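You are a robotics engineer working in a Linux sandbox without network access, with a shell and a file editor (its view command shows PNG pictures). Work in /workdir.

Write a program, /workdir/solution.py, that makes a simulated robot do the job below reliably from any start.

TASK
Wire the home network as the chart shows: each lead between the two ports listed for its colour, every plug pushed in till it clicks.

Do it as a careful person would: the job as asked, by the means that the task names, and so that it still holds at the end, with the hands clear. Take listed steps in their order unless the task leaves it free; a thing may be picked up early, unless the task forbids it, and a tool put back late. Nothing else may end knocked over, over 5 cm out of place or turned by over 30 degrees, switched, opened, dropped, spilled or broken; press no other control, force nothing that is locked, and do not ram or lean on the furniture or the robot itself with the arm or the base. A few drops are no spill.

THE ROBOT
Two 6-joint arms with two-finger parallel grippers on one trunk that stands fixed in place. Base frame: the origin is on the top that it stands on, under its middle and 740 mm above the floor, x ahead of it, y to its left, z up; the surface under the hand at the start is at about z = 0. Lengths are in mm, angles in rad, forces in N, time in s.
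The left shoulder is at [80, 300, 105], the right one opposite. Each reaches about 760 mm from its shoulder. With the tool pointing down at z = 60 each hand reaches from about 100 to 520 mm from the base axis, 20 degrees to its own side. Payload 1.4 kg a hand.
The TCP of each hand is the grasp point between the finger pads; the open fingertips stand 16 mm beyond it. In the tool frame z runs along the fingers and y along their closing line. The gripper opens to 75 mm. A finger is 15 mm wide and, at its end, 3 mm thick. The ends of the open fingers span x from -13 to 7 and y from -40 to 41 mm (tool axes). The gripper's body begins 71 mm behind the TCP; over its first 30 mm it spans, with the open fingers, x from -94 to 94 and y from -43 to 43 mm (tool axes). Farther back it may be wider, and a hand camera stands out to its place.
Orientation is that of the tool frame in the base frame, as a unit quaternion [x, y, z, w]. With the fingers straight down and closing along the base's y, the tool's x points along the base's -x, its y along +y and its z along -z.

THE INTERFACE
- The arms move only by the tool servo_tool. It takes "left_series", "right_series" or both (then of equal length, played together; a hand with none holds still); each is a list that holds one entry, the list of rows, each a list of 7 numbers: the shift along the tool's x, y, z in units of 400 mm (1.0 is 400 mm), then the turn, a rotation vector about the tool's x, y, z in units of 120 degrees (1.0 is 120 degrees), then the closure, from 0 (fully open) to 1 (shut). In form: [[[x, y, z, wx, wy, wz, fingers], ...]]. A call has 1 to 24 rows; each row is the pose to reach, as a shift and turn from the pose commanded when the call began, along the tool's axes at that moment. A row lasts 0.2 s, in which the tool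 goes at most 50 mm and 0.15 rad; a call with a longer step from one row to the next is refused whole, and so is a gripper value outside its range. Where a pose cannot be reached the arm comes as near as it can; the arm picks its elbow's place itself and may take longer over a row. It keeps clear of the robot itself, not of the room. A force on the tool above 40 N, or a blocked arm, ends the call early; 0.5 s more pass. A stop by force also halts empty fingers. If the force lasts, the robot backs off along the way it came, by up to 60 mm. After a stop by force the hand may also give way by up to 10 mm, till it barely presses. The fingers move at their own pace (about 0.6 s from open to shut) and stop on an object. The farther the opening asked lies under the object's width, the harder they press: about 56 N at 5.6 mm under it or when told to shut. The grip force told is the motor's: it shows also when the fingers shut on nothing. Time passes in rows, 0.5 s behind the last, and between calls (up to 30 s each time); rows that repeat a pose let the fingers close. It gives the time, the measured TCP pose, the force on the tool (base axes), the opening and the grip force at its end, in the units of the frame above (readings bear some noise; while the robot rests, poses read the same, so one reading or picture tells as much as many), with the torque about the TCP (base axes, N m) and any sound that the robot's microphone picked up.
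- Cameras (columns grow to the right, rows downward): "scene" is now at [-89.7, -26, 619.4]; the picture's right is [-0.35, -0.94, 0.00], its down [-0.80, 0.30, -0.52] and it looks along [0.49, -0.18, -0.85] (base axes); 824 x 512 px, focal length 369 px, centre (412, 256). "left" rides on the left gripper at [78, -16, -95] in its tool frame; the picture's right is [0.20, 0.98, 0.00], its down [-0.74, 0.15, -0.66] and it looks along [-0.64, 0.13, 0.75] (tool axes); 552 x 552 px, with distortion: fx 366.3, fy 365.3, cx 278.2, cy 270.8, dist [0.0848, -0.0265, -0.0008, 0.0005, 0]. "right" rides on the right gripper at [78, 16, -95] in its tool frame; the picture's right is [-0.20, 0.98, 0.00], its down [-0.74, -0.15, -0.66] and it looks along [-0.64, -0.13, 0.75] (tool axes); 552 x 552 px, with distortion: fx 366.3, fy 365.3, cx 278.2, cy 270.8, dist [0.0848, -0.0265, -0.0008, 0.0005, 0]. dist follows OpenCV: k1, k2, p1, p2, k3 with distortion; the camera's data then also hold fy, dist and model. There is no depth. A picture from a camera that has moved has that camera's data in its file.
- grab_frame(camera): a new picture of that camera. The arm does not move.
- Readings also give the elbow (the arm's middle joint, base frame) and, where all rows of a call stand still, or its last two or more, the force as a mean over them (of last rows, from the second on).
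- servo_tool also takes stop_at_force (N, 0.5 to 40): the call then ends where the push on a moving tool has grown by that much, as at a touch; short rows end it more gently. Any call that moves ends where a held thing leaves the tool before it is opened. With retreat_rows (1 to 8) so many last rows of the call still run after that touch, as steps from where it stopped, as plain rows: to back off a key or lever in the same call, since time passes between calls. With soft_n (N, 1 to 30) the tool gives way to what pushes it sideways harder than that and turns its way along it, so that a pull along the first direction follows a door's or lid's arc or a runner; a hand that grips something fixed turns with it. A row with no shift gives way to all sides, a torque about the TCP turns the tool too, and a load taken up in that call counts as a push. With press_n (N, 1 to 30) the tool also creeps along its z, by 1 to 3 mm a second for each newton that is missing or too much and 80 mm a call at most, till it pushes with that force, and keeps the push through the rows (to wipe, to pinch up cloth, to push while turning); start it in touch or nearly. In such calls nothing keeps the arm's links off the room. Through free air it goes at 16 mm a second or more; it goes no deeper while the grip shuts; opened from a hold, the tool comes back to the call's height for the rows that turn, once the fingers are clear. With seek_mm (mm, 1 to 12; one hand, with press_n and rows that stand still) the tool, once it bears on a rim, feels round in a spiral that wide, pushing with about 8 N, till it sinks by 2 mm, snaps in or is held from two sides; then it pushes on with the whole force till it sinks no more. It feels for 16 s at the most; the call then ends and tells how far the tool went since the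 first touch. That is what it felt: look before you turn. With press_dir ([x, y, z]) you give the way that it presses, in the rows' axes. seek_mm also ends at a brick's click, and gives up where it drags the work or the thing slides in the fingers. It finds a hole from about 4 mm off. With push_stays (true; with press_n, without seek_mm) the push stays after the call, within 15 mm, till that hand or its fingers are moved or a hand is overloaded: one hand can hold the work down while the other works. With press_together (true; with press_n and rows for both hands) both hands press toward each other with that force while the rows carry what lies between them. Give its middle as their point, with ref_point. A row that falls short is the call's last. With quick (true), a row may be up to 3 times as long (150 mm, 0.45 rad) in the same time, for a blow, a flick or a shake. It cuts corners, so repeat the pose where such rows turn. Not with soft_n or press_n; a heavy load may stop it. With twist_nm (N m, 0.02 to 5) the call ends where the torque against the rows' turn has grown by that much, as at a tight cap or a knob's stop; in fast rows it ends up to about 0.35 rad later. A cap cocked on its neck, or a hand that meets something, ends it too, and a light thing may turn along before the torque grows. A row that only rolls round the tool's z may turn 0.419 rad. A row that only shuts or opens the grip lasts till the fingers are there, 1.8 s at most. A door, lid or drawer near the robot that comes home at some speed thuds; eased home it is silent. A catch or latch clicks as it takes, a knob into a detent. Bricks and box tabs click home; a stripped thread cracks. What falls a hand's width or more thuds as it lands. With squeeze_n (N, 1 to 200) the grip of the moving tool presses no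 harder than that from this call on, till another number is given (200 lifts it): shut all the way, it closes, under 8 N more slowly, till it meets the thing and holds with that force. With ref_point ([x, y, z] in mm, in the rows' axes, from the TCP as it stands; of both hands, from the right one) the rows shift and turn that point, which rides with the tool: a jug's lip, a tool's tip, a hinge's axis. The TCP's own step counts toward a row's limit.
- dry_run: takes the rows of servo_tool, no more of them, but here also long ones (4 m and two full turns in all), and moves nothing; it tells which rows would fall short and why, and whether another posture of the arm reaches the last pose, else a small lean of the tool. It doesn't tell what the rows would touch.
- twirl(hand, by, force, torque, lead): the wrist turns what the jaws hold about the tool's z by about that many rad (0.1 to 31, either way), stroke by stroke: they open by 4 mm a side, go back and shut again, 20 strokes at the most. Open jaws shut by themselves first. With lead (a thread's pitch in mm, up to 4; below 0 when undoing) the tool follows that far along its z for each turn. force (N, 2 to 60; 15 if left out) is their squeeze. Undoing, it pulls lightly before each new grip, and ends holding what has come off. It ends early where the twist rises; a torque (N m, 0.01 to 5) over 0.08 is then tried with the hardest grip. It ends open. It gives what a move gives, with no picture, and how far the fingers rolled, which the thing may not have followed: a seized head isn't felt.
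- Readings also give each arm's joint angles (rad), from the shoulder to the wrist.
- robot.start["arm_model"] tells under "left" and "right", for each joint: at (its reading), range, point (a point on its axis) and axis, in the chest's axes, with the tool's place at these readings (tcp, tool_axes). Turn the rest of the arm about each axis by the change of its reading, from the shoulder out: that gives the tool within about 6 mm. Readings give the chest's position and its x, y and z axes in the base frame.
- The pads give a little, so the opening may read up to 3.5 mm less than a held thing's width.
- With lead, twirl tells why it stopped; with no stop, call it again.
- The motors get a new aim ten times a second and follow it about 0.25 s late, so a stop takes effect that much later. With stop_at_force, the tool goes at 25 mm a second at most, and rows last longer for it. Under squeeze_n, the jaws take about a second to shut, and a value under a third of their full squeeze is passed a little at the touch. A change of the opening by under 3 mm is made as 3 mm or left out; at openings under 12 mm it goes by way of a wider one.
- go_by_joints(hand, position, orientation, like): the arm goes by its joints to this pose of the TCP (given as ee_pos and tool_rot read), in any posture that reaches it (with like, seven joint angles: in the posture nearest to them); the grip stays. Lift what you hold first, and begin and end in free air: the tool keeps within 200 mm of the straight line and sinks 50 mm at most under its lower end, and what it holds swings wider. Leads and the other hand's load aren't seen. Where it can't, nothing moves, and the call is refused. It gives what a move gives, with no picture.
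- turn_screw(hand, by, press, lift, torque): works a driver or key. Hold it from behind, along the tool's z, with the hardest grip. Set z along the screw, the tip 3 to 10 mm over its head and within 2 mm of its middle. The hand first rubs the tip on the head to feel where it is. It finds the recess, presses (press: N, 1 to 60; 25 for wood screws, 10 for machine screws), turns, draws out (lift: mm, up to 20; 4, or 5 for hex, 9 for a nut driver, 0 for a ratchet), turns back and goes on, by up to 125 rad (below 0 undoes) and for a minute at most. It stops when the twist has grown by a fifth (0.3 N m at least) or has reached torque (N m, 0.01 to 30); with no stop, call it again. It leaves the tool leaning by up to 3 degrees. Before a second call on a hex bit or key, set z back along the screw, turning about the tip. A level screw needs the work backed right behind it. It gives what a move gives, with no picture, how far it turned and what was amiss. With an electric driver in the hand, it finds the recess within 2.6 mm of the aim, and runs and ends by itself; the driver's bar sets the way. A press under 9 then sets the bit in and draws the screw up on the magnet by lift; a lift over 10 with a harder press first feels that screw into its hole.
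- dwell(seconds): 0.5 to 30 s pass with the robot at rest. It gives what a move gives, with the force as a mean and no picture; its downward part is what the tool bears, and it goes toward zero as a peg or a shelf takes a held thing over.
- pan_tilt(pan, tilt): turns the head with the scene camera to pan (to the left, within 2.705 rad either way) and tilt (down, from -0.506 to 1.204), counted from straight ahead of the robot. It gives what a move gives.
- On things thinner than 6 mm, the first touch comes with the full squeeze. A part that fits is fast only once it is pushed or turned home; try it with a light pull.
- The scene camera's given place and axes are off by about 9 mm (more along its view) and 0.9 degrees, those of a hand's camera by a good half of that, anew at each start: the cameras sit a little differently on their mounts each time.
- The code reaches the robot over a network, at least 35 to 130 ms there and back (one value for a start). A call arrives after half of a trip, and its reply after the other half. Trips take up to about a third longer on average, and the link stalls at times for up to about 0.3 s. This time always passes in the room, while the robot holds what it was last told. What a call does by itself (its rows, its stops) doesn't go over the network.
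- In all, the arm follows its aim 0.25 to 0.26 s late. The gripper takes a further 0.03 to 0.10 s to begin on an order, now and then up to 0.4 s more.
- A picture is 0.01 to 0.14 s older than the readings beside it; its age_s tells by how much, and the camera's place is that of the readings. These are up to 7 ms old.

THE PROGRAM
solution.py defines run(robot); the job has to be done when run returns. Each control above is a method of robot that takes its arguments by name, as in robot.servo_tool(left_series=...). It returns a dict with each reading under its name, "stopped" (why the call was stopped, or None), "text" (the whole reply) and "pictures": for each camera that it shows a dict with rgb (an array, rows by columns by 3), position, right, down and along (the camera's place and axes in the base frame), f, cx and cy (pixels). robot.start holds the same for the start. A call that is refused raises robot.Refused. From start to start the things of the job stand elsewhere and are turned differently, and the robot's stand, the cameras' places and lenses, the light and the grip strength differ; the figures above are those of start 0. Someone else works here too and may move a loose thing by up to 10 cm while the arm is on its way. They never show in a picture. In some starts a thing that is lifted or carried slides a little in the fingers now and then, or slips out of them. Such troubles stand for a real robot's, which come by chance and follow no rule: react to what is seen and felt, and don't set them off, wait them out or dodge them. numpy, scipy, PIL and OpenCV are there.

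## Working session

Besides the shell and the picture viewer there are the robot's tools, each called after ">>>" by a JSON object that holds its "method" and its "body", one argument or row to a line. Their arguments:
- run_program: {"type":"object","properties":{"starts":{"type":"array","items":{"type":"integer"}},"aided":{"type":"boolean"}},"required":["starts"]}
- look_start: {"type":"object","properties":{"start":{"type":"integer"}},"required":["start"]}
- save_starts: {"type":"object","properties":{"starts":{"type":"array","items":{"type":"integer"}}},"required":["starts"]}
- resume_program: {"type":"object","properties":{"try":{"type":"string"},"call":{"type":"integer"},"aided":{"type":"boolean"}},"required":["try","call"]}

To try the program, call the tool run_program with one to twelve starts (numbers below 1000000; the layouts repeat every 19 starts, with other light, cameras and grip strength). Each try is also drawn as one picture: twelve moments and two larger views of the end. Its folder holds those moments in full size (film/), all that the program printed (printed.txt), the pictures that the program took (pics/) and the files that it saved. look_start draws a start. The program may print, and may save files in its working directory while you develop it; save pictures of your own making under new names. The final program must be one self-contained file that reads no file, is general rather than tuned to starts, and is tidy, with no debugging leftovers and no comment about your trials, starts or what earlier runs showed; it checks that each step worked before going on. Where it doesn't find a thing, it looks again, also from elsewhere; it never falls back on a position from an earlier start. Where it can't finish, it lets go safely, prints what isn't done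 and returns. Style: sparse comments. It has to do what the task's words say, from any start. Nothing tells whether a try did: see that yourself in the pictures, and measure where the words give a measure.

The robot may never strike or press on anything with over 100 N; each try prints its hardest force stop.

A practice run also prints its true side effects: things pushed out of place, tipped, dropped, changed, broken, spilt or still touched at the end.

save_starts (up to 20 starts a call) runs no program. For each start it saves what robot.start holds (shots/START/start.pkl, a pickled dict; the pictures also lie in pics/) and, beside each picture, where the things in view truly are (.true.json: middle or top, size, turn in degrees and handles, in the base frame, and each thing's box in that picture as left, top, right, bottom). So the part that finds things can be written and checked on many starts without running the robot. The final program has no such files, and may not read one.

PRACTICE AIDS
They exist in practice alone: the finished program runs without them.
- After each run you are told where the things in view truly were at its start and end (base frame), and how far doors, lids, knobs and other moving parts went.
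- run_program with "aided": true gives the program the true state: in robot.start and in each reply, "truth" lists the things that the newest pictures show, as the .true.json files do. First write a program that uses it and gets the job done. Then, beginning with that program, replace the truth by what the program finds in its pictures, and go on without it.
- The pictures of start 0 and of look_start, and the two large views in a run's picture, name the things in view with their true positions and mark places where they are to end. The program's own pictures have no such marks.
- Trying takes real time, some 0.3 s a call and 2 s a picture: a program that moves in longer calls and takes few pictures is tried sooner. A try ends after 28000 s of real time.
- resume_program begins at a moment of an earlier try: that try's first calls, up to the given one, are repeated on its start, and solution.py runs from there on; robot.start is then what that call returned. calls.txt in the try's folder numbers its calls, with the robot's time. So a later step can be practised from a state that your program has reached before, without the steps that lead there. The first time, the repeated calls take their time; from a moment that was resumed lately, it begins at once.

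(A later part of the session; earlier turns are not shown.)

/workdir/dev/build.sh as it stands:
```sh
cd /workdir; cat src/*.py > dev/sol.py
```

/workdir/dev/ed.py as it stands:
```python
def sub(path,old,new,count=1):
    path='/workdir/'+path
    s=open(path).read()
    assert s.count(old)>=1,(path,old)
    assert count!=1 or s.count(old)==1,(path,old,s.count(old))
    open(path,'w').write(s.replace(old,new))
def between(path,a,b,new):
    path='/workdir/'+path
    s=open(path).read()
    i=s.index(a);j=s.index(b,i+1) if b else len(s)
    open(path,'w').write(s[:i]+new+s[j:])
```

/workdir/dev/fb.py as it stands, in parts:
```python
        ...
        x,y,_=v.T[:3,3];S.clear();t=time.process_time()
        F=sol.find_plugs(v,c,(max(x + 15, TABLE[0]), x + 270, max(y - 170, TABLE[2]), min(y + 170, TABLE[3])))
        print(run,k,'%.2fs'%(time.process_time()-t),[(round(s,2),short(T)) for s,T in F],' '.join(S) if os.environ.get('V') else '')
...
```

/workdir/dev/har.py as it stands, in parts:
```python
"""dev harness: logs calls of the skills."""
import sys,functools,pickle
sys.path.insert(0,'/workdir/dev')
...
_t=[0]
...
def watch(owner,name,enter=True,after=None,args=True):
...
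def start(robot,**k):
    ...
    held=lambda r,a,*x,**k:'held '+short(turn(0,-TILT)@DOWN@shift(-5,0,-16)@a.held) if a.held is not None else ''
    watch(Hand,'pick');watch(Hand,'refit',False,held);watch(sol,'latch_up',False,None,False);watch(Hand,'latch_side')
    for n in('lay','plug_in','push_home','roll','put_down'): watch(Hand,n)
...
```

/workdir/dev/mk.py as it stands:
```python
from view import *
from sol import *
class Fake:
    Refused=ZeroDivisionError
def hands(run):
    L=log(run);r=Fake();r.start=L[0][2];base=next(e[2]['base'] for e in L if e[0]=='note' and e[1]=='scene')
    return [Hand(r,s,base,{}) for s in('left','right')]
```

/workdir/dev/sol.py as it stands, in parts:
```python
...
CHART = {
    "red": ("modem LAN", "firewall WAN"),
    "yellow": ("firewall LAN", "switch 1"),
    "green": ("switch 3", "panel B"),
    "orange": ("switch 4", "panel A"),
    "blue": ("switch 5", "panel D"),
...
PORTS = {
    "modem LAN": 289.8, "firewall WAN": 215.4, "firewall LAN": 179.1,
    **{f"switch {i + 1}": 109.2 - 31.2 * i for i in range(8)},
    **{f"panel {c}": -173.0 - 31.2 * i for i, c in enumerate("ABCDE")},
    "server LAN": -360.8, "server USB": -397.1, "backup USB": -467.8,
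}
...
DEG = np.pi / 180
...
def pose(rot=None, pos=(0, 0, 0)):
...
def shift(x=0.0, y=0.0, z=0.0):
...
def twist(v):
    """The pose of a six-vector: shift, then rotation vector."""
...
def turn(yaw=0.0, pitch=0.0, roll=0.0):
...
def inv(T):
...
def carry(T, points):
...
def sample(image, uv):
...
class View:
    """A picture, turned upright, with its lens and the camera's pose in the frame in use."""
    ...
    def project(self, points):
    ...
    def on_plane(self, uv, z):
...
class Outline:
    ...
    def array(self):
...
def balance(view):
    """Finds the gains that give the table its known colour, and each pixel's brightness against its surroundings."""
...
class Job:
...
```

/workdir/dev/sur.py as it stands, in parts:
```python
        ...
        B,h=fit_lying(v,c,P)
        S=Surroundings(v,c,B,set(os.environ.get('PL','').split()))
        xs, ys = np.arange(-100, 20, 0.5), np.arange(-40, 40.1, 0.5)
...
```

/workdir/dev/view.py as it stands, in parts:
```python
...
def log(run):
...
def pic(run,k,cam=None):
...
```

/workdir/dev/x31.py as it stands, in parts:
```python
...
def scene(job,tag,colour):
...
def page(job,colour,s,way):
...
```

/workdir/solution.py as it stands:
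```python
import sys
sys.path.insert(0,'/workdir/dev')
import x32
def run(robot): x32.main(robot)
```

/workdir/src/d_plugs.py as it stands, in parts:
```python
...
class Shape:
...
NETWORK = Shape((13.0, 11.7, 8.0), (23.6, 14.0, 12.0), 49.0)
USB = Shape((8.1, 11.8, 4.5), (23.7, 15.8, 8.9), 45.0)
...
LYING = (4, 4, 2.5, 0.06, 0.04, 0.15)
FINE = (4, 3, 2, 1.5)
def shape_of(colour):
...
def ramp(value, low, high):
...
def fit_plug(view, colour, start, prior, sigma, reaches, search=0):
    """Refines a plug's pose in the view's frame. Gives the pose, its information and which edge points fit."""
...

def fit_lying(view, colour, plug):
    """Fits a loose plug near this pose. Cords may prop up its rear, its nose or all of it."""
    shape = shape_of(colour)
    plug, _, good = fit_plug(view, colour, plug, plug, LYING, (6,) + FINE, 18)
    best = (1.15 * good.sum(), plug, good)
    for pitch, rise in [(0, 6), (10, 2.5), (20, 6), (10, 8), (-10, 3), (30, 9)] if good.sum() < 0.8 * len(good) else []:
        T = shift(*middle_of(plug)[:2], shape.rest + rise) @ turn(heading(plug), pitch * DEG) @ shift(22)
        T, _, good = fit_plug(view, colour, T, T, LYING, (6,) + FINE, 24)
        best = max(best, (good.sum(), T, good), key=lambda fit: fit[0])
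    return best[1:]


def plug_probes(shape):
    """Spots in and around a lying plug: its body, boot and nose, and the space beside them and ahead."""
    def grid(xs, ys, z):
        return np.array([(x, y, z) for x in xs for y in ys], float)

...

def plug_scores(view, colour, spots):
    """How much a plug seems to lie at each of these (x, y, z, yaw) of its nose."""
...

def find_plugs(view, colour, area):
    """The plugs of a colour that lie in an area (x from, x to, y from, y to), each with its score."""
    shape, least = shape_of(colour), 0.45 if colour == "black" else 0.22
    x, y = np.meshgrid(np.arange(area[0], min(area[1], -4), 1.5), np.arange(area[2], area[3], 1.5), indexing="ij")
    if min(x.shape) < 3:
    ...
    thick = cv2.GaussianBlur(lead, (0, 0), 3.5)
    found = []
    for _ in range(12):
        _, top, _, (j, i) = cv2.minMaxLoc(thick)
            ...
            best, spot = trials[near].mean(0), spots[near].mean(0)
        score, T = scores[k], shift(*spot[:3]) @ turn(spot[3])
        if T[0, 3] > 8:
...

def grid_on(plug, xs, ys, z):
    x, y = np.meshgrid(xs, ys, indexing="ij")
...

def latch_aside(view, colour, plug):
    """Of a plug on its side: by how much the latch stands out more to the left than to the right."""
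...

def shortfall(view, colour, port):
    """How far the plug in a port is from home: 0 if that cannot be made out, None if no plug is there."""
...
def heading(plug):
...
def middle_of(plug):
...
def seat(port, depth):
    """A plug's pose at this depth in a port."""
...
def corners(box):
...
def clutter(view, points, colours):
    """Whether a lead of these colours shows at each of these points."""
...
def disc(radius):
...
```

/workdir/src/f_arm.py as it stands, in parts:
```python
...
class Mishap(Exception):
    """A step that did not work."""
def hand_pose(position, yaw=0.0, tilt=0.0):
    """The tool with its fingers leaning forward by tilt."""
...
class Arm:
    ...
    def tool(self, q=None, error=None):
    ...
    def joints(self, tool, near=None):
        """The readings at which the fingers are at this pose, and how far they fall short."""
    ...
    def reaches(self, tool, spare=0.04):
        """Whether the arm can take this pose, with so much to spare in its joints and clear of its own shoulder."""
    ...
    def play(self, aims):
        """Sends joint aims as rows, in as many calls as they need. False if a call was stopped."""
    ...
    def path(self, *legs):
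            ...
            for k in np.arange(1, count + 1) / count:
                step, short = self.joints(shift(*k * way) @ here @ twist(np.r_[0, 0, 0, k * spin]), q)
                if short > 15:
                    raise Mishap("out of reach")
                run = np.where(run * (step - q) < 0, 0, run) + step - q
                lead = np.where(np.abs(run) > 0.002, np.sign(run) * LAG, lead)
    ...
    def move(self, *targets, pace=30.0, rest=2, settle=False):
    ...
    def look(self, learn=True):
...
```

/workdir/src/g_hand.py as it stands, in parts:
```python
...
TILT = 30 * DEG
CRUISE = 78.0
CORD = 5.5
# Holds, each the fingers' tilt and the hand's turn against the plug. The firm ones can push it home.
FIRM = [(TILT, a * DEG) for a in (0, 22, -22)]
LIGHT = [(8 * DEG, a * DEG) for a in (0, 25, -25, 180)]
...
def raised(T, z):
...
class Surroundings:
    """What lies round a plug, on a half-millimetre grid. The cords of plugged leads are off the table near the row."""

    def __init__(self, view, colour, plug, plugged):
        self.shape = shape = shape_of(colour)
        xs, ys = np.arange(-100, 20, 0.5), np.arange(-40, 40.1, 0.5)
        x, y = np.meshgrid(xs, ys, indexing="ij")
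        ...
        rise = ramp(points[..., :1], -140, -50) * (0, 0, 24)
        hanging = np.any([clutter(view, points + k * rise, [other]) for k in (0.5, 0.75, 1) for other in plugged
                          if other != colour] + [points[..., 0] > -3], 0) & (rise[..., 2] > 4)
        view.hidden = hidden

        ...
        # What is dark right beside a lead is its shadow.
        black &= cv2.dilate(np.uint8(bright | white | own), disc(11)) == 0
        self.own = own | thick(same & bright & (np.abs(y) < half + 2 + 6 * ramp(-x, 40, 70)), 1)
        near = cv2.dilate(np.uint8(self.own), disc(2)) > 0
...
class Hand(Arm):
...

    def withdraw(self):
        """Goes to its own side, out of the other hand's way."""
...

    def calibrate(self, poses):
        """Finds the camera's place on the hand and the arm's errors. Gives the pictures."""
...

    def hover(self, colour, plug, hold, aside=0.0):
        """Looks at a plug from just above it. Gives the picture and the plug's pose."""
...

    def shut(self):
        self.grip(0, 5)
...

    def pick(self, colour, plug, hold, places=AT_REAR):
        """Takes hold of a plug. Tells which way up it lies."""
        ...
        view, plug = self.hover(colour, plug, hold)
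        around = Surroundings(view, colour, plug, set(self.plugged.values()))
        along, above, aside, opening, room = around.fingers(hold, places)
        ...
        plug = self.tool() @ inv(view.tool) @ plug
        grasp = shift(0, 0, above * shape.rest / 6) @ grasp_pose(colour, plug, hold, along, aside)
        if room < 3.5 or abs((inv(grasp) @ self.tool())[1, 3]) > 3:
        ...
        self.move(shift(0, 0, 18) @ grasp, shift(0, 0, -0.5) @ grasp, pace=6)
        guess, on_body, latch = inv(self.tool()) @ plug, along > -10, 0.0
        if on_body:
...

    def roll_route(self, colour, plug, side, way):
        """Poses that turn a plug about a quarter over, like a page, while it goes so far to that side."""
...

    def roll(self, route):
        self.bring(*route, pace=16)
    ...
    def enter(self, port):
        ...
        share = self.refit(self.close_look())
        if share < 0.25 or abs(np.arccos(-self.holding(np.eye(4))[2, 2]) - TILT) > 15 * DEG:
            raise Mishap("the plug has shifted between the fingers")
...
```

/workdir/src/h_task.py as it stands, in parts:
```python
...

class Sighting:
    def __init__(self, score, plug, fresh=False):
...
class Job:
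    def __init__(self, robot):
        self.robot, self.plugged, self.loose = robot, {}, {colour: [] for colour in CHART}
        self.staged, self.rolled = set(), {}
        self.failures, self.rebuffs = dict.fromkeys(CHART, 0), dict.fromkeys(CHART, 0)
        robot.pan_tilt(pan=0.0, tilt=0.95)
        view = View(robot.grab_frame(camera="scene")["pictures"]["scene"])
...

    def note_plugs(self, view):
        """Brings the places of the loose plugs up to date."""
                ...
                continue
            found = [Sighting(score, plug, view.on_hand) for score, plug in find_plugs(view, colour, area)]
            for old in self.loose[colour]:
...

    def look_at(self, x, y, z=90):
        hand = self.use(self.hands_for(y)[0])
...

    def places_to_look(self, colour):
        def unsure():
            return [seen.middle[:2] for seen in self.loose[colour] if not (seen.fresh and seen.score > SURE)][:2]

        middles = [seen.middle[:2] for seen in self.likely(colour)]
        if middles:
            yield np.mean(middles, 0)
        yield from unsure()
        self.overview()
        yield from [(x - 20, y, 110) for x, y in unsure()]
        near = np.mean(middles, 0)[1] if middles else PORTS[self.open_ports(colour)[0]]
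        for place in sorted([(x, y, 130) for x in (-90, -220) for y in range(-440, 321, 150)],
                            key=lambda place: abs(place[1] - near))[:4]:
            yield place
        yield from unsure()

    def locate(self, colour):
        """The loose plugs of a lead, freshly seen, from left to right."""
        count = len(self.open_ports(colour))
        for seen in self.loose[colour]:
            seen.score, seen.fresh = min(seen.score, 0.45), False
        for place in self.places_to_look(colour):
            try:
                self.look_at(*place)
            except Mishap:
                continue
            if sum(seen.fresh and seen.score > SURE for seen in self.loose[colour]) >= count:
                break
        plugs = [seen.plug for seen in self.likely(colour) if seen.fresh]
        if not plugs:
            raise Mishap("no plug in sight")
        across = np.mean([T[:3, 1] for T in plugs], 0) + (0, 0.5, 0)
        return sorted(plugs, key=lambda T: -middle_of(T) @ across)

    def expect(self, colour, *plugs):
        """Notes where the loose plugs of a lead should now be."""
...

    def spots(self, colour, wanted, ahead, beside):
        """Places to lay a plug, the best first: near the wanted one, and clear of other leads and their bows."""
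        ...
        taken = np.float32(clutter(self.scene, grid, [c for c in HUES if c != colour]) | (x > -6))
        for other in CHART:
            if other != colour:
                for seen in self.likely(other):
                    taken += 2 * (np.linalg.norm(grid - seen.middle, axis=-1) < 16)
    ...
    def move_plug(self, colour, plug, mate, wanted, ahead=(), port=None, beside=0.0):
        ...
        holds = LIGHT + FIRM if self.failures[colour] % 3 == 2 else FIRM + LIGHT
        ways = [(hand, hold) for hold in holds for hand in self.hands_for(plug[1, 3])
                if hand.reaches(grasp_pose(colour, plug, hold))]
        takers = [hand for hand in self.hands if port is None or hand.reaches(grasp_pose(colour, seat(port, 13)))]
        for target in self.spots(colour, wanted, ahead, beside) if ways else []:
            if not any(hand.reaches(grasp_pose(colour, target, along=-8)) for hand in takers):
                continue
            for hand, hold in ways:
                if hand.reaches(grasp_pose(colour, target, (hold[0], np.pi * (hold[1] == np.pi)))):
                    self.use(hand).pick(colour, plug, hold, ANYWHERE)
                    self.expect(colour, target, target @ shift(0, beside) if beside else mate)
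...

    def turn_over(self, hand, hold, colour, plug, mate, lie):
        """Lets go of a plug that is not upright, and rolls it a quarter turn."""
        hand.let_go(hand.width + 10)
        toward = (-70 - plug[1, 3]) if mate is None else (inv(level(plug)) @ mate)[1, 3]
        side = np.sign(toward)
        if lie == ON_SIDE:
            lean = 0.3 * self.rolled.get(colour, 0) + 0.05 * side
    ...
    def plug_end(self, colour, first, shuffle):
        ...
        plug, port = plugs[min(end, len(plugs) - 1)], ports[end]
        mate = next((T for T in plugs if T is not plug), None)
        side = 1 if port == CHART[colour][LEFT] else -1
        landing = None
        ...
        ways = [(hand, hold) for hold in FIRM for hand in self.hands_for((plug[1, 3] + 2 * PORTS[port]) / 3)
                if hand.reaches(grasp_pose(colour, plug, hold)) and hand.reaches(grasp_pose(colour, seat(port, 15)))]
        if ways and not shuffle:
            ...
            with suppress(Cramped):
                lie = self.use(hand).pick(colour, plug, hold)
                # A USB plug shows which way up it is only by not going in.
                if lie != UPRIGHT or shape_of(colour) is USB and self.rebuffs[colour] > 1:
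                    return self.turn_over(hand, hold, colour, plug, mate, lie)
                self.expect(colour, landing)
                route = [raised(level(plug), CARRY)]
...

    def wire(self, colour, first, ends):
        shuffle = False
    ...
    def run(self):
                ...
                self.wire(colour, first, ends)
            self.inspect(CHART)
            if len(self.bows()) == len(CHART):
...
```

View /workdir/v/m.png

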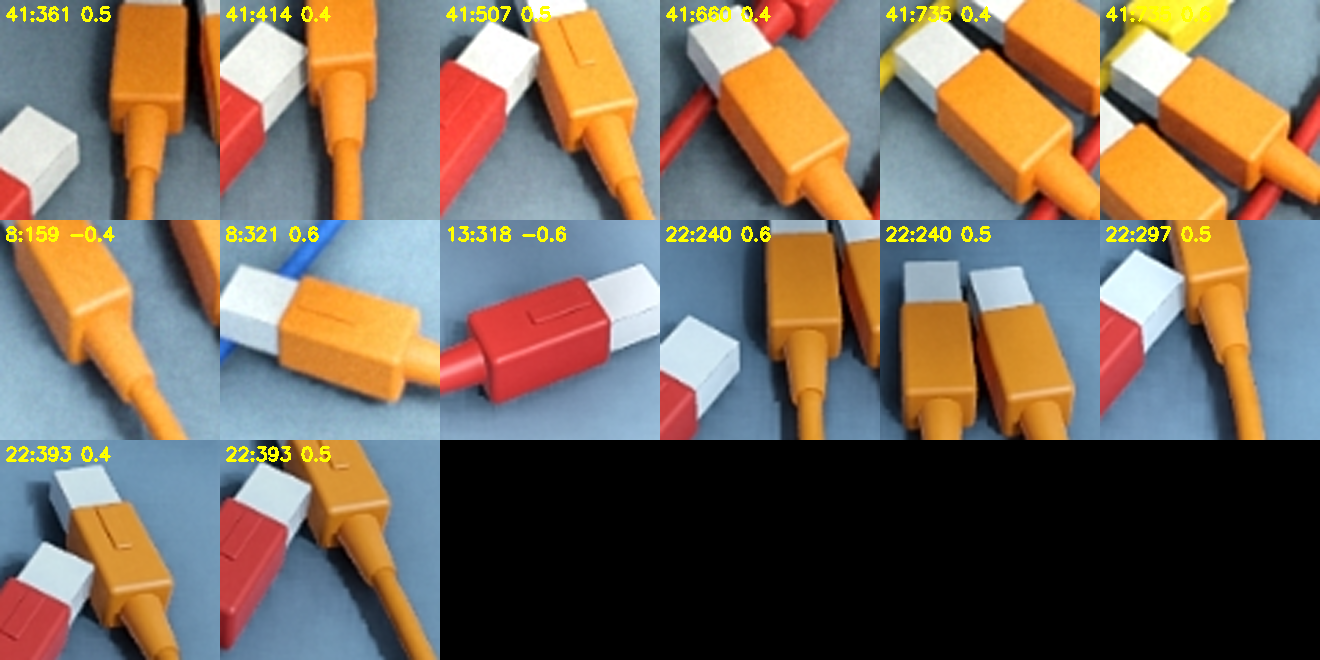

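```bash
cd /workdir; cp -r src src_old6; cd dev; cat > e1.py <<'E'
from ed import *
# arm
sub('src/f_arm.py','''                step, short = self.joints(shift(*k * way) @ here @ twist(np.r_[0, 0, 0, k * spin]), q)
                if short > 15:
                    raise Mishap("out of reach")
''','''                tool = shift(*k * way) @ here @ twist(np.r_[0, 0, 0, k * spin])
                step, short = self.joints(tool, q)
                if short > 0.5:
                    step, short = min((step, short), self.joints(tool, self.chain.at), key=lambda pair: pair[1])
                if short > (15 if k == 1 and target is legs[-1][0] else 40):
                    raise Mishap("out of reach")
''')
# plugs
between('src/d_plugs.py','def fit_lying','def plug_probes','''def fit_lying(view, colour, plug):
    """Fits a loose plug near this pose. Cords may prop up its rear, its nose or all of it, or tip it over."""
    shape = shape_of(colour)
    plug, _, good = fit_plug(view, colour, plug, plug, LYING, (6,) + FINE, 18)
    best = (1.15 * good.sum(), plug, good)
    lies = [(0, 6, 0), (10, 2.5, 0), (20, 6, 0), (10, 8, 0), (-10, 3, 0), (30, 9, 0), (0, 13, 0)]
    lies += [(0, 5, 45), (0, 5, -45), (0, 5, 90)] * (shape is USB)
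    for pitch, rise, roll in lies if good.sum() < 0.8 * len(good) else []:
        middle = view.on_plane(view.project(middle_of(plug)), shape.rest + rise)[0]
        T = shift(*middle) @ turn(heading(plug), pitch * DEG, roll * DEG) @ shift(22)
        T, _, good = fit_plug(view, colour, T, T, LYING, (6,) + FINE, 24)
        best = max(best, (good.sum() / (1.1 if roll else 1), T @ turn(0, 0, -roll * DEG), good), key=lambda fit: fit[0])
    return best[1:]


''')
sub('src/d_plugs.py','''def find_plugs(view, colour, area):''','''def find_plugs(view, colour, area, thorough):''')
sub('src/d_plugs.py','''    shape, least = shape_of(colour), 0.45 if colour == "black" else 0.22
''','''    shape, least = shape_of(colour), (0.45 if colour == "black" else 0.22) * (0.65 if thorough else 1)
''')
sub('src/d_plugs.py','''    found = []
    for _ in range(12):''','''    rough = []
    for _ in range(24 if thorough else 12):''')
between('src/d_plugs.py','''        score, T = scores[k], shift(*spot[:3]) @ turn(spot[3])''','def grid_on','''        if scores[k] > least and spot[0] < 8:
            rough.append((scores[k], shift(*spot[:3]) @ turn(spot[3])))
    if not view.on_hand:
        return distinct([(score / 2, T) for score, T in rough], 11)
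    found = []
    for score, T in distinct(rough, 2):
        if thorough and len(found) < 5:
            fitted, good = fit_lying(view, colour, T)
        else:
            fitted, _, good = fit_plug(view, colour, T, T, LYING, FINE, 5)
        sure = ramp(good.sum() / max(len(good), 36), 0.35, 0.75)
        found.append((score ** 0.5 * (0.2 + 0.8 * sure), fitted if sure > 0.3 else T))
    return distinct(found, 11)


def distinct(found, gap):
    kept = []
    for score, T in sorted(found, key=lambda pair: -pair[0]):
        if all(np.linalg.norm(middle_of(T) - middle_of(other)) > gap for _, other in kept):
            kept.append((score, T))
    return kept


''')
# hand
sub('src/g_hand.py','''    def __init__(self, view, colour, plug, plugged):''','''    def __init__(self, view, colour, plug, plugged, dark):''')
sub('src/g_hand.py','''        hanging = np.any([clutter(view, points + k * rise, [other]) for k in (0.5, 0.75, 1) for other in plugged
                          if other != colour] + [points[..., 0] > -3], 0) & (rise[..., 2] > 4)
''','''        hung = {other for port, other in plugged.items() if abs(PORTS[port] - plug[1, 3]) < 80} - {colour, "black"}
        hanging = np.any([clutter(view, points + k * rise, [other]) for k in (0.5, 0.75, 1) for other in hung]
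                         + [points[..., 0] > -3], 0) & (rise[..., 2] > 4)
''')
sub('src/g_hand.py','''        black &= cv2.dilate(np.uint8(bright | white | own), disc(11)) == 0
''','''        black &= dark & (cv2.dilate(np.uint8(bright | white | own), disc(11)) == 0)
''')
sub('src/g_hand.py','''    """What lies round a plug, on a half-millimetre grid. The cords of plugged leads are off the table near the row."""
''','''    """What lies round a plug, on a half-millimetre grid.

    The cords of plugged leads are off the table near the row. Dark tells whether the black lead may be near.
    """
''')
between('src/g_hand.py','    def withdraw(self):','    def calibrate','''    def takes(self, colour, plug, hold=FIRM[0], along=0.0):
        grasp = grasp_pose(colour, plug, hold, along)
        return self.reaches(grasp) and self.reaches(shift(0, 0, 55) @ grasp)

    def withdraw(self):
        """Goes to its own side, out of the other hand's way."""
        home = hand_pose((*carry(self.base, (300, 345 if self.side == "left" else -345, 0))[:2], 150), 0, 12 * DEG)
        if np.linalg.norm((self.tool() - home)[:3, 3]) > 30:
            try:
                self.go(raised(self.tool(), CRUISE), home, pace=40, rest=0)
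            except Mishap:
                self.play([self.joints(T, self.chain.at)[0] for T in (raised(self.tool(), 150), home)])
                self.check()

''')
between('src/g_hand.py','    def hover(self','    def shut','''    def hover(self, colour, plug, hold):
        """Looks at a plug from just above it. Gives the picture and the plug's pose."""
        self.travel(shift(0, 0, 32) @ grasp_pose(colour, plug, hold), settle=True)
        view = self.close_look(both=True)
        plug, good = fit_lying(view, colour, plug)
        if good.sum() < max(16, 0.4 * len(good)):
            raise Mishap("the plug is not there")
        return view, plug

    def flank(self, colour, plug, side):
        """Looks at the left or right of a plug that lies on its side. Positive if its latch is there."""
        self.opening = 60
        view, plug = self.hover(colour, plug, (TILT, -side * ASKANCE))
        plug = plug @ turn(0, 0, -side * 90 * DEG)
        return latch_aside(view, fit_plug(view, colour, plug, plug, (2, 2, 2, 0.1, 0.04, 0.06), FINE, 4)[0])

    def descend(self, grasp, careful):
        """Lowers the open fingers. False if they come to rest on something."""
        if careful or abs((inv(grasp) @ self.tool())[1, 3]) > 3:
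            self.go(shift(0, 0, 22) @ grasp, pace=8, settle=True)
        self.move(shift(0, 0, 18) @ grasp, shift(0, 0, -0.5) @ grasp, pace=6)
        return self.tool()[2, 3] < grasp[2, 3] + 5.5

''')
sub('src/g_hand.py','CORD = 5.5\n','CORD = 5.5\nASKANCE = 55 * DEG\n')
sub('src/g_hand.py','def pick(self, colour, plug, hold, places=AT_REAR):','def pick(self, colour, plug, hold, dark, places=AT_REAR):')
sub('src/g_hand.py','Surroundings(view, colour, plug, set(self.plugged.values()))','Surroundings(view, colour, plug, self.plugged, dark)')
between('src/g_hand.py','        grasp = shift(0, 0, above * shape.rest / 6)','        guess, on_body, latch','''        for dodge in np.array([0, 1.8, -1.8]) * np.copysign(1, aside):
            grasp = shift(0, 0, above * shape.rest / 6) @ grasp_pose(colour, plug, hold, along, aside - dodge)
            if self.descend(grasp, room < 3.5 or dodge):
                break
''')
sub('src/g_hand.py','if share < 0.25 or','if share < 0.35 or')
between('src/g_hand.py','    def roll_route','    def roll(self','''    def roll_route(self, colour, plug, side, landings):
        """Poses that turn a plug about a quarter over to that side, above the first of these places that allows it."""
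        held = inv(grasp_pose(colour, plug, LIGHT[0])) @ plug
        body = corners(np.array([[-94, -43, -101], [94, 43, -71]]))
        trials = np.mgrid[:len(landings), -60:61:15, 66:85:6].reshape(3, -1).T
        for k, yaw, roll in trials[np.argsort(trials[:, 0] + np.abs(trials[:, 1] - heading(plug) / DEG) - 3 * trials[:, 2])]:
            flat = shift(*middle_of(landings[k])[:2]) @ turn(yaw * DEG) @ shift(22)
            end = flat @ turn(0, 0, -side * roll * DEG)
            low = carry(end @ inv(held), body)
            if low[:, 0].max() > (-50 if self.plugged else -20) or not TABLE[2] < carry(end @ inv(held), (0, 0, -250))[1] < TABLE[3]:
                continue
            end = shift(0, 0, max(16 - low[:, 2].min(), 30)) @ end
            route = [raised(flat @ shift(0, -40 * side), 75), raised(shift(*-20 * side * flat[:3, 1]) @ end, 100), end]
            if all(self.reaches(T @ inv(held), 0.25) for T in route[::-1]):
                return route
        return None

''')
between('src/d_plugs.py','def latch_aside','def shortfall','''def latch_aside(view, plug):
    """Above 0 where the latch's long edge shows on a face that is seen askance."""
    x, y = np.arange(-34, -13, 0.25), np.arange(-6, 6.1, 0.2)
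    light = np.log(sample(view.rgb, view.project(grid_on(plug, x, y, NETWORK.rest))).max(-1) + 20)
    step = light[np.abs(x + 19) < 4.2].mean(0) - light[np.abs(x + 30.5) < 3.6].mean(0)
    ridge = gaussian_filter1d(step, 1.5) - gaussian_filter1d(step, 6)
    return min(np.abs(ridge[np.abs(y) < 3.5]).max() / 0.015, 3) - 1


''')
# task
sub('src/h_task.py','''class Sighting:''','''class Lost(Mishap):
    """No plug of the lead was found."""


class Sighting:''')
sub('src/h_task.py','''        self.staged, self.rolled = set(), {}
        self.failures, self.rebuffs = dict.fromkeys(CHART, 0), dict.fromkeys(CHART, 0)
''','''        self.first = {colour: first for colour, first, _ in STEPS}
        self.staged, self.rolled, self.landed = set(), {}, {}
        self.failures, self.rebuffs, self.searches = (dict.fromkeys(CHART, 0) for _ in range(3))
''')
sub('src/h_task.py','''    def note_plugs(self, view):''','''    def pick(self, hand, colour, plug, hold, places=AT_REAR):
        black = [seen.middle[1] for seen in self.likely("black")] + [PORTS[port] for port in CHART["black"]]
        return self.use(hand).pick(colour, plug, hold, plug[1, 3] < max(black) + 80, places)

    def note_plugs(self, view, sought=None):''')
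sub('src/h_task.py','find_plugs(view, colour, area)]','find_plugs(view, colour, area, colour == sought)]')
between('src/h_task.py','    def look_at(self','    def places_to_look','''    def look_at(self, x, y, z=90, yaw=0.0, sought=None):
        hand = self.use(self.hands_for(y)[0])
        hand.opening = 70
        hand.travel(hand.within_reach(x - 35 * np.cos(yaw), y - 35 * np.sin(yaw), z, yaw), pace=40, rest=3)
        view = hand.look()
        self.note_plugs(view, sought)
        return view

''')
between('src/h_task.py','    def places_to_look','    def expect','''    def places_to_look(self, colour):
        def unsure(z):
            return [(*seen.middle[:2], z) for seen in self.loose[colour] if not (seen.fresh and seen.score > SURE)][:2]

        middles = [seen.middle[:2] for seen in self.likely(colour)]
        if middles:
            yield *np.mean(middles, 0), 90
        yield from unsure(90)
        self.overview()
        yield from [(x - 20, y, z) for x, y, z in unsure(110)]
        near = np.mean(middles, 0)[1] if middles else PORTS[self.open_ports(colour)[0]]
        yield from sorted([(x, y, 130) for x in (-90, -220) for y in range(-440, 321, 150)],
                          key=lambda place: abs(place[1] - near))[:4 + 4 * self.searches[colour]]
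        yield from unsure(80)

    def locate(self, colour):
        """The loose plugs of a lead, freshly seen, from left to right."""
        count = len(self.open_ports(colour))
        for seen in self.loose[colour]:
            seen.score, seen.fresh = min(seen.score, 0.45), False
        for k, place in enumerate(self.places_to_look(colour)):
            yaw = (0, 20, -20)[(k // 3 + self.searches[colour]) % 3] * DEG
            with suppress(Mishap):
                self.look_at(*place, yaw, colour if k or self.searches[colour] else None)
            if sum(seen.fresh and seen.score > SURE for seen in self.loose[colour]) >= count:
                break
        plugs = [seen.plug for seen in self.likely(colour) if seen.fresh]
        self.searches[colour] = 0 if plugs else self.searches[colour] + 1
        if not plugs:
            raise Mishap("no plug in sight")
        across = np.mean([T[:3, 1] for T in plugs], 0) + (0, 0.5, 0)
        return sorted(plugs, key=lambda T: -middle_of(T) @ across)

''')
sub('src/h_task.py','''class Lost(Mishap):
    """No plug of the lead was found."""


''','')
sub('src/h_task.py','def spots(self, colour, wanted, ahead, beside):','def spots(self, colour, wanted, mate, ahead=(), beside=0.0):')
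sub('src/h_task.py','''        for other in CHART:
            if other != colour:
                for seen in self.likely(other):''','''        if mate is not None and not beside:
            taken += 2 * (np.linalg.norm(grid - middle_of(mate), axis=-1) < 16)
        for other in CHART:
            if other != colour:
                for seen in self.likely(other):''')
sub('src/h_task.py','''        ways = [(hand, hold) for hold in holds for hand in self.hands_for(plug[1, 3])
                if hand.reaches(grasp_pose(colour, plug, hold))]
''','''        ways = [(hand, hold) for hold in holds for hand in self.hands_for(plug[1, 3]) if hand.takes(colour, plug, hold)]
''')
sub('src/h_task.py','self.spots(colour, wanted, ahead, beside) if','self.spots(colour, wanted, mate, ahead, beside) if')
sub('src/h_task.py','if not any(hand.reaches(grasp_pose(colour, target, along=-8)) for hand in takers):','if not any(hand.takes(colour, target, along=-8) for hand in takers):')
sub('src/h_task.py','if hand.reaches(grasp_pose(colour, target, (hold[0], np.pi * (hold[1] == np.pi)))):','if hand.takes(colour, target, (hold[0], np.pi * (hold[1] == np.pi))):')
sub('src/h_task.py','self.use(hand).pick(colour, plug, hold, ANYWHERE)','self.pick(hand, colour, plug, hold, ANYWHERE)')
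between('src/h_task.py','    def turn_over','        mate = next((T for T in plugs if T is not plug), None)\n        side = 1 if port','''    def latch_side(self, colour, plug):
        """Of a plug on its side: positive if its latch points to the left."""
        left = 0.0
        for side in (1, -1):
            hand = next((hand for hand in self.hands_for(plug[1, 3] + 150 * side)
                         if hand.takes(colour, plug, (TILT, -side * ASKANCE))), None)
            if hand:
                left += side * self.use(hand).flank(colour, plug, side)
        return left

    def turn_over(self, colour, plug, mate, lie):
        """Rolls a plug that is not upright a quarter turn. From its back it goes over its mate, like a page."""
        toward = (-70 - plug[1, 3]) if mate is None else (inv(level(plug)) @ mate)[1, 3]
        side, wanted = np.sign(toward), level(plug)
        if lie == ON_SIDE:
            lean = 0.5 * self.rolled.get(colour, 0) + 0.05 * side
            side = np.sign(lean - (self.latch_side(colour, plug) if shape_of(colour) is NETWORK else 0))
        elif mate is not None and abs(toward) < 70:
            wanted = wanted @ shift(0, toward + 50 * side)
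        self.overview()
        landings = self.spots(colour, shift(min(-70 - wanted[0, 3], 0)) @ wanted, mate)[::7]
        for hand in self.hands_for(plug[1, 3] + 100 * side):
            hold = next((hold for hold in LIGHT[:3] if hand.takes(colour, plug, hold)), None)
            route = hold and hand.roll_route(colour, plug, side, landings)
            if route:
                self.pick(hand, colour, plug, hold)
                self.rolled[colour], self.landed[colour], self.rebuffs[colour] = side, middle_of(route[-1]), 0
                self.expect(colour, lying(colour, *route[-1][:2, 3], heading(route[-1])), mate)
                return hand.roll(route)
        raise Cramped("no room to roll the plug")

    def plug_end(self, colour, shuffle):
        """Plugs in one end of a lead, or lays a plug so that this can be done."""
        plugs, ports = self.locate(colour), self.open_ports(colour)
        if colour in self.landed:
            landed = self.landed.pop(colour)
            self.first[colour] = int(np.argmin([np.linalg.norm(middle_of(T) - landed) for T in plugs]))
        end = self.first[colour] % len(ports)
        plug, port = plugs[min(end, len(plugs) - 1)], ports[end]
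''')
sub('src/h_task.py','if hand.reaches(grasp_pose(colour, plug, hold)) and hand.reaches(grasp_pose(colour, seat(port, 15)))]','if hand.takes(colour, plug, hold) and hand.reaches(grasp_pose(colour, seat(port, 15)))]')
sub('src/h_task.py','lie = self.use(hand).pick(colour, plug, hold)','lie = self.pick(hand, colour, plug, hold)')
sub('src/h_task.py','''                    return self.turn_over(hand, hold, colour, plug, mate, lie)
''','''                    hand.let_go(hand.width + 10)
                    return self.turn_over(colour, plug, mate, lie)
                self.rolled.pop(colour, None)
''')
between('src/h_task.py','    def wire(self','            self.inspect(CHART)','''    def wire(self, colour, ends):
        shuffle = False
        for _ in range(16):
            if 2 - len(self.open_ports(colour)) >= ends:
                return
            before = self.failures[colour]
            with self.attempt(colour):
                self.plug_end(colour, shuffle)
            failed = self.failures[colour] > before
            shuffle = failed and self.failures[colour] % 4 == 2
            if failed:
                self.inspect([colour])
                if self.searches[colour] > 2:
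                    return
                if self.failures[colour] % 4 == 0:
                    self.first[colour] = 1 - self.first[colour]
                    self.rolled.pop(colour, None)

    def run(self):
        for _ in range(3):
            for step, (colour, _, ends) in enumerate(STEPS):
                if ends == 2 and self.open_ports(colour):
                    with self.attempt(colour):
                        self.clear(step)
                self.wire(colour, ends)
''')
sub('dev/har.py',"watch(Hand,'latch_side')","watch(Job,'latch_side');watch(Hand,'flank');watch(Hand,'descend',False,lambda r,*a:None if r else 'LANDED',False)")
sub('dev/har.py',"if v})","if v},'cpu %.0f'%time.process_time(),'clock %.0f'%_t[0])")
sub('dev/har.py',"import sys,functools,pickle","import sys,functools,pickle,time")
sub('dev/sur.py',"set(os.environ.get('PL','').split()))","{},c=='black')")
sub('dev/fb.py',"min(y + 170, TABLE[3])))","min(y + 170, TABLE[3])),bool(os.environ.get('T')))")
E
python3 e1.py && sh build.sh && T=1 python3 fb.py black 033_start8:783:812:832:980:1011:1032:1050:1058 033_start27:1790:1794:1813:1823:1840:1860:1871:1899 | sed 's/np.float64//g'
```

```text
033_start8 783 0.24s [((0.49), '<-207.8 -327.6 7.8 | 117 0 -8>')] 
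033_start8 812 0.24s [((0.57), '<-208.7 -328.8 8.9 | 118 0 -9>')] 
033_start8 832 0.23s [((0.56), '<-206.4 -328.0 5.7 | 116 0 -10>')] 
033_start8 980 0.23s [((0.62), '<-211.1 -330.5 11.6 | 123 -3 9>'), ((0.12), '<-204.0 -343.9 4.5 | 129 0 0>')] 
033_start8 1011 0.13s [((0.29), '<-206.6 -332.3 4.5 | 126 0 0>')] 
033_start8 1032 0.02s [] 
033_start8 1050 0.12s [((0.48), '<-209.7 -335.5 12.5 | 126 -5 7>')] 
033_start8 1058 0.25s [((0.65), '<5.6 -224.6 5.8 | -77 11 -22>'), ((0.22), '<-10.3 -158.8 4.5 | 93 0 0>')] 
033_start27 1790 0.66s [((0.32), '<-166.2 -332.7 4.5 | 111 -10 0>'), ((0.29), '<-197.9 -507.0 21.3 | 170 -8 0>'), ((0.24), '<-195.2 -514.9 4.5 | 171 0 0>'), ((0.24), '<-256.2 -512.9 4.5 | 171 0 0>'), ((0.12), '<-219.2 -514.4 4.5 | 171 0 0>'), ((0.12), '<-266.4 -522.0 4.5 | -180 0 0>'), ((0.11), '<-201.0 -527.1 4.5 | -12 0 0>'), ((0.11), '<-126.2 -325.3 4.5 | 20 0 0>')] 
033_start27 1794 0.59s [((0.61), '<-133.1 -440.1 7.6 | 63 -3 -6>'), ((0.53), '<-162.2 -467.9 16.2 | -131 -8 8>'), ((0.31), '<-163.5 -486.1 14.2 | -111 -0 0>'), ((0.24), '<-107.3 -324.3 4.5 | 21 0 0>')] 
033_start27 1813 0.60s [((0.35), '<-176.0 -350.6 3.2 | -159 0 0>'), ((0.31), '<-160.1 -339.7 6.6 | 125 0 5>'), ((0.26), '<-237.2 -514.4 4.5 | 171 0 0>'), ((0.12), '<-259.6 -522.1 4.5 | 180 0 0>')] 
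033_start27 1823 0.29s [((0.45), '<-132.0 -441.2 3.6 | 69 0 -7>'), ((0.27), '<-160.5 -481.9 13.1 | -114 -1 4>')] 
033_start27 1840 0.61s [((0.5), '<-0.7 -301.6 6.4 | 89 12 -0>'), ((0.41), '<1.7 -368.0 10.3 | -88 -9 -0>'), ((0.2), '<-102.5 -394.7 4.5 | -81 0 0>'), ((0.13), '<2.3 -388.0 4.5 | 3 0 0>')] 
033_start27 1860 0.60s [((0.3), '<-168.0 -348.7 4.5 | -162 0 0>'), ((0.26), '<-164.8 -350.5 4.5 | 150 0 0>'), ((0.16), '<-131.3 -449.4 4.5 | 61 0 0>')] 
033_start27 1871 0.67s [((0.55), '<-1.9 -209.3 12.3 | -89 -1 -12>'), ((0.26), '<-5.4 -190.3 4.5 | -18 0 0>'), ((0.14), '<-9.4 -213.6 4.5 | -90 0 0>'), ((0.12), '<-61.3 -180.1 4.5 | 177 0 0>')] 
033_start27 1899 0.01s [] 
```

View /workdir/v/m.png

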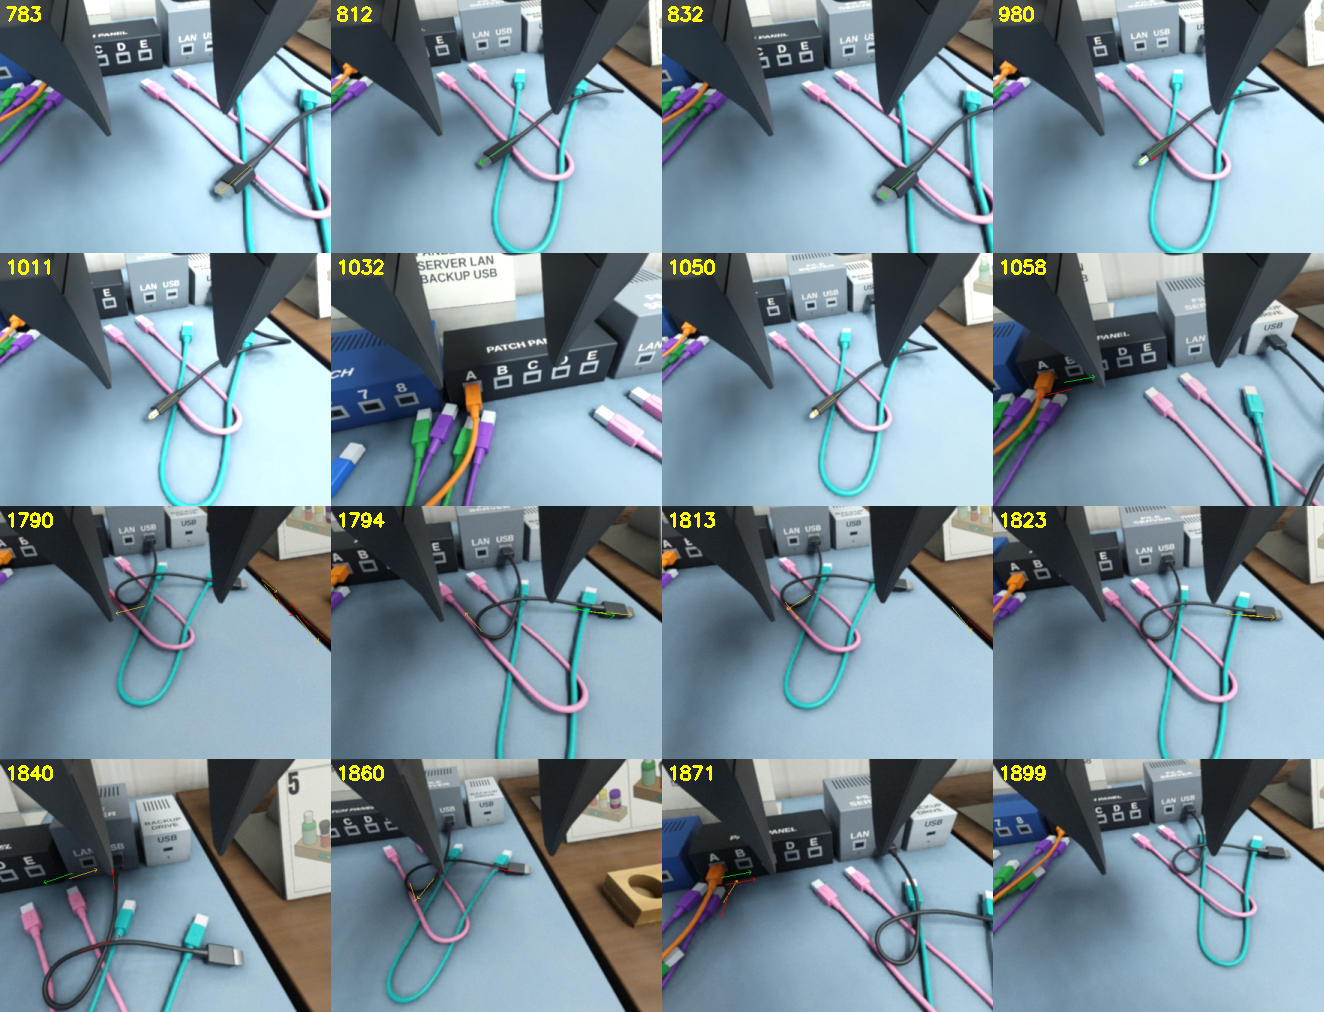

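```bash
cd /workdir/dev; cat > e2.py <<'E'
from ed import *
sub('src/d_plugs.py','''        if scores[k] > least and spot[0] < 8:
''','''        if scores[k] > least and spot[0] < 8 and (shape is NETWORK or best[0] < -14):
''')
sub('src/d_plugs.py','''            fitted, good = fit_lying(view, colour, T)
        else:''','''            fitted, good = fit_lying(view, colour, T)
            score = plug_scores(view, colour, np.array([[*fitted[:3, 3], heading(fitted)]]))[0]
        else:''')
sub('src/d_plugs.py','''        if thorough and len(found) < 5:
            fitted, good = fit_lying(view, colour, T)
            score = plug_scores(view, colour, np.array([[*fitted[:3, 3], heading(fitted)]]))[0]
        else:
            fitted, _, good = fit_plug(view, colour, T, T, LYING, FINE, 5)
        sure = ramp(good.sum() / max(len(good), 36), 0.35, 0.75)
        found.append((score ** 0.5 * (0.2 + 0.8 * sure), fitted if sure > 0.3 else T))
    return distinct(found, 11)
''','''        fitted, _, good = fit_plug(view, colour, T, T, LYING, FINE, 5)
        sure = ramp(good.sum() / max(len(good), 36), 0.35, 0.75)
        found.append((score ** 0.5 * (0.2 + 0.8 * sure), fitted if sure > 0.3 else T))
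        if thorough and sure < 0.9 and len(found) < 10:
            fitted, good = fit_lying(view, colour, T)
            score = plug_scores(view, colour, np.array([[*fitted[:3, 3], heading(fitted)]]))[0]
            found.append((score ** 0.5 * ramp(good.sum() / max(len(good), 36), 0.3, 0.8), fitted))
    return distinct(found, 11)
''')
E
python3 e2.py && sh build.sh && T=1 python3 fb.py black 033_start8:783:812:832:980:1011:1032:1050:1058 033_start27:1790:1794:1813:1823:1840:1860:1871:1899 | sed 's/np.float64//g' | cut -c1-200
```

```text
033_start8 783 0.26s [((0.24), '<-207.8 -327.6 7.8 | 117 0 -8>')] 
033_start8 812 0.26s [((0.36), '<-208.7 -328.8 8.9 | 118 0 -9>')] 
033_start8 832 0.25s [((0.28), '<-206.0 -328.2 4.9 | 116 1 -10>')] 
033_start8 980 0.25s [((0.48), '<-211.1 -330.5 11.6 | 123 -3 9>'), ((0.12), '<-204.0 -343.9 4.5 | 129 0 0>')] 
033_start8 1011 0.14s [((0.14), '<-206.6 -332.3 4.5 | 126 0 0>'), ((0.1), '<-214.6 -324.4 10.4 | 126 -1 5>')] 
033_start8 1032 0.02s [] 
033_start8 1050 0.14s [((0.22), '<-209.7 -335.5 12.5 | 126 -5 7>')] 
033_start8 1058 0.05s [] 
033_start27 1790 0.72s [((0.23), '<-176.2 -353.5 4.5 | -153 0 0>'), ((0.13), '<-195.2 -514.9 4.5 | 171 0 0>'), ((0.13), '<-256.2 -512.9 4.5 | 171 0 0>'), ((0.13), '<-168.7 -339.3 4.5 | 136 0 0>'), ((0
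033_start27 1794 0.64s [((0.36), '<-133.1 -440.1 7.6 | 63 -3 -6>'), ((0.26), '<-162.2 -467.9 16.2 | -131 -8 8>'), ((0.19), '<-163.5 -486.1 14.2 | -111 -0 0>'), ((0.12), '<-155.8 -499.2 4.5 | -123 0 0>
033_start27 1813 0.64s [((0.33), '<-177.2 -350.6 4.1 | -159 0 -0>'), ((0.13), '<-247.7 -513.9 4.5 | 171 0 0>'), ((0.12), '<-166.8 -338.2 4.5 | 132 0 0>'), ((0.12), '<-259.6 -522.1 4.5 | 180 0 0>'), ((
033_start27 1823 0.31s [((0.2), '<-132.0 -441.2 3.6 | 69 0 -7>'), ((0.11), '<-165.7 -487.6 4.5 | -144 0 0>'), ((0.1), '<-160.5 -481.9 13.1 | -114 -1 4>')] 
033_start27 1840 0.32s [((0.11), '<2.3 -388.0 4.5 | 3 0 0>'), ((0.11), '<-102.5 -394.7 4.5 | -81 0 0>'), ((0.03), '<-114.5 -390.5 11.7 | -83 -4 -1>')] 
033_start27 1860 0.64s [((0.24), '<-168.0 -348.7 4.5 | -162 0 0>'), ((0.14), '<-165.2 -343.5 4.5 | 140 0 0>'), ((0.11), '<-131.3 -449.4 4.5 | 61 0 0>'), ((0.06), '<-157.6 -344.2 14.4 | -174 0 -4>'), (
033_start27 1871 0.67s [((0.17), '<12.1 -185.2 12.9 | -2 -1 -1>'), ((0.15), '<-26.1 -169.0 4.5 | 111 0 0>'), ((0.12), '<-61.3 -180.1 4.5 | 177 0 0>'), ((0.08), '<0.6 -167.5 9.6 | 92 1 6>')] 
033_start27 1899 0.01s [] 
```

```bash
cd /workdir; sed -i 's/max(len(good), 36), 0.3, 0.8), fitted/max(len(good), 36), 0.25, 0.72), fitted/' src/d_plugs.py; sh dev/build.sh; sed -i 's/x32/har/g' solution.py; cat solution.py; python3 -m pyflakes dev/sol.py 2>&1 | head; df -h /workdir /tmp | head; du -sh runs; du -sh runs/029_start0/* | sort -h | tail -4; cd dev; cat > t1.py <<'E'
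from mk import *
import time
L=log('033_start41');H=hands('033_start41')
job=Job.__new__(Job);job.plugged={};job.loose={c:[] for c in CHART};job.hands=H;job.base=H[0].base
job.scene=View(pic('033_start41',400));job.scene.T=next(e[2]['T'] for e in L if e[0]=='note' and e[1]=='scene');balance(job.scene);job.note_plugs(job.scene)
from har import short
plug=lying('orange',-23,75,-0.3);mate=lying('orange',-20,116,0.2)
for side,wanted in [(1,plug@shift(0,90)),(1,plug),(-1,plug)]:
    t=time.time();S=job.spots('orange',shift(min(-70 - wanted[0, 3], 0)) @ wanted,mate)[::7]
    for h in job.hands_for(plug[1,3]+100*side):
        print(side,h.side,short(S[0]),short(h.roll_route('orange',plug,side,S)),time.time()-t)
for side in (1,-1): print([h.takes('orange',plug,(TILT,-side*ASKANCE)) for h in H])
E
python3 t1.py
```

```text
import sys
sys.path.insert(0,'/workdir/dev')
import har
def run(robot): har.main(robot)
python3.13: No module named pyflakes
Filesystem      Size  Used Avail Use% Mounted on
/dev/vda        252G  4.8G   77G   6% /
/dev/vda        252G  4.8G   77G   6% /
3.2G	runs
1.6M	runs/029_start0/film.png
3.7M	runs/029_start0/film
82M	runs/029_start0/pics
86M	runs/029_start0/log.pkl
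1 left <-32.0 152.0 6.0 | -17 0 0> (<-65.4 77.6 75.0 | 15 0 0>,<-70.6 96.9 100.0 | 15 -0 -84>,<-75.8 116.2 51.7 | 15 -0 -84>) 0.18900060653686523
1 right <-32.0 152.0 6.0 | -17 0 0> None 20.90230941772461
1 left <-68.0 72.0 6.0 | -17 0 0> (<-57.4 45.6 75.0 | 15 0 0>,<-62.6 64.9 100.0 | 15 -0 -84>,<-67.8 84.2 51.7 | 15 -0 -84>) 0.1129920482635498
1 right <-68.0 72.0 6.0 | -17 0 0> (<-123.4 -26.4 75.0 | 60 0 0>,<-140.7 -16.4 100.0 | 60 0 -72>,<-158.0 -6.4 36.0 | 60 0 -72>) 24.597729921340942
-1 left <-68.0 72.0 6.0 | -17 0 0> (<-31.4 87.4 75.0 | -60 0 0>,<-48.7 77.4 100.0 | -60 0 84>,<-66.0 67.4 51.7 | -60 0 84>) 0.43018484115600586
-1 right <-68.0 72.0 6.0 | -17 0 0> (<-226.1 42.8 75.0 | 15 0 0>,<-220.9 23.5 100.0 | 15 0 84>,<-215.8 4.2 51.7 | 15 0 84>) 21.955129623413086
[np.True_, np.False_]
[np.True_, np.True_]
```

```bash
cd /workdir/dev; python3 - <<'E'
from ed import *
sub('src/h_task.py','''            taken += 2 * (np.linalg.norm(grid - middle_of(mate), axis=-1) < 16)
''','''            along, aside, _ = np.moveaxis(carry(inv(level(mate)), grid), -1, 0)
            taken += 2 * (np.hypot(along + 22, aside) < 16) + (np.abs(along + 80) < 45) * (np.abs(aside) < 5)
''')
E
sh build.sh; python3 t1.py 2>&1 | head -3
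```

```text
1 left <-32.0 152.0 6.0 | -17 0 0> (<-14.0 134.9 75.0 | 30 0 0>,<-24.0 152.2 100.0 | 30 0 -84>,<-34.0 169.5 51.7 | 30 0 -84>) 0.15116167068481445
1 right <-32.0 152.0 6.0 | -17 0 0> None 17.6549973487854
1 left <-68.0 64.0 6.0 | -17 0 0> (<-57.4 37.6 75.0 | 15 0 0>,<-62.6 56.9 100.0 | 15 -0 -84>,<-67.8 76.2 51.7 | 15 -0 -84>) 0.13802480697631836
```

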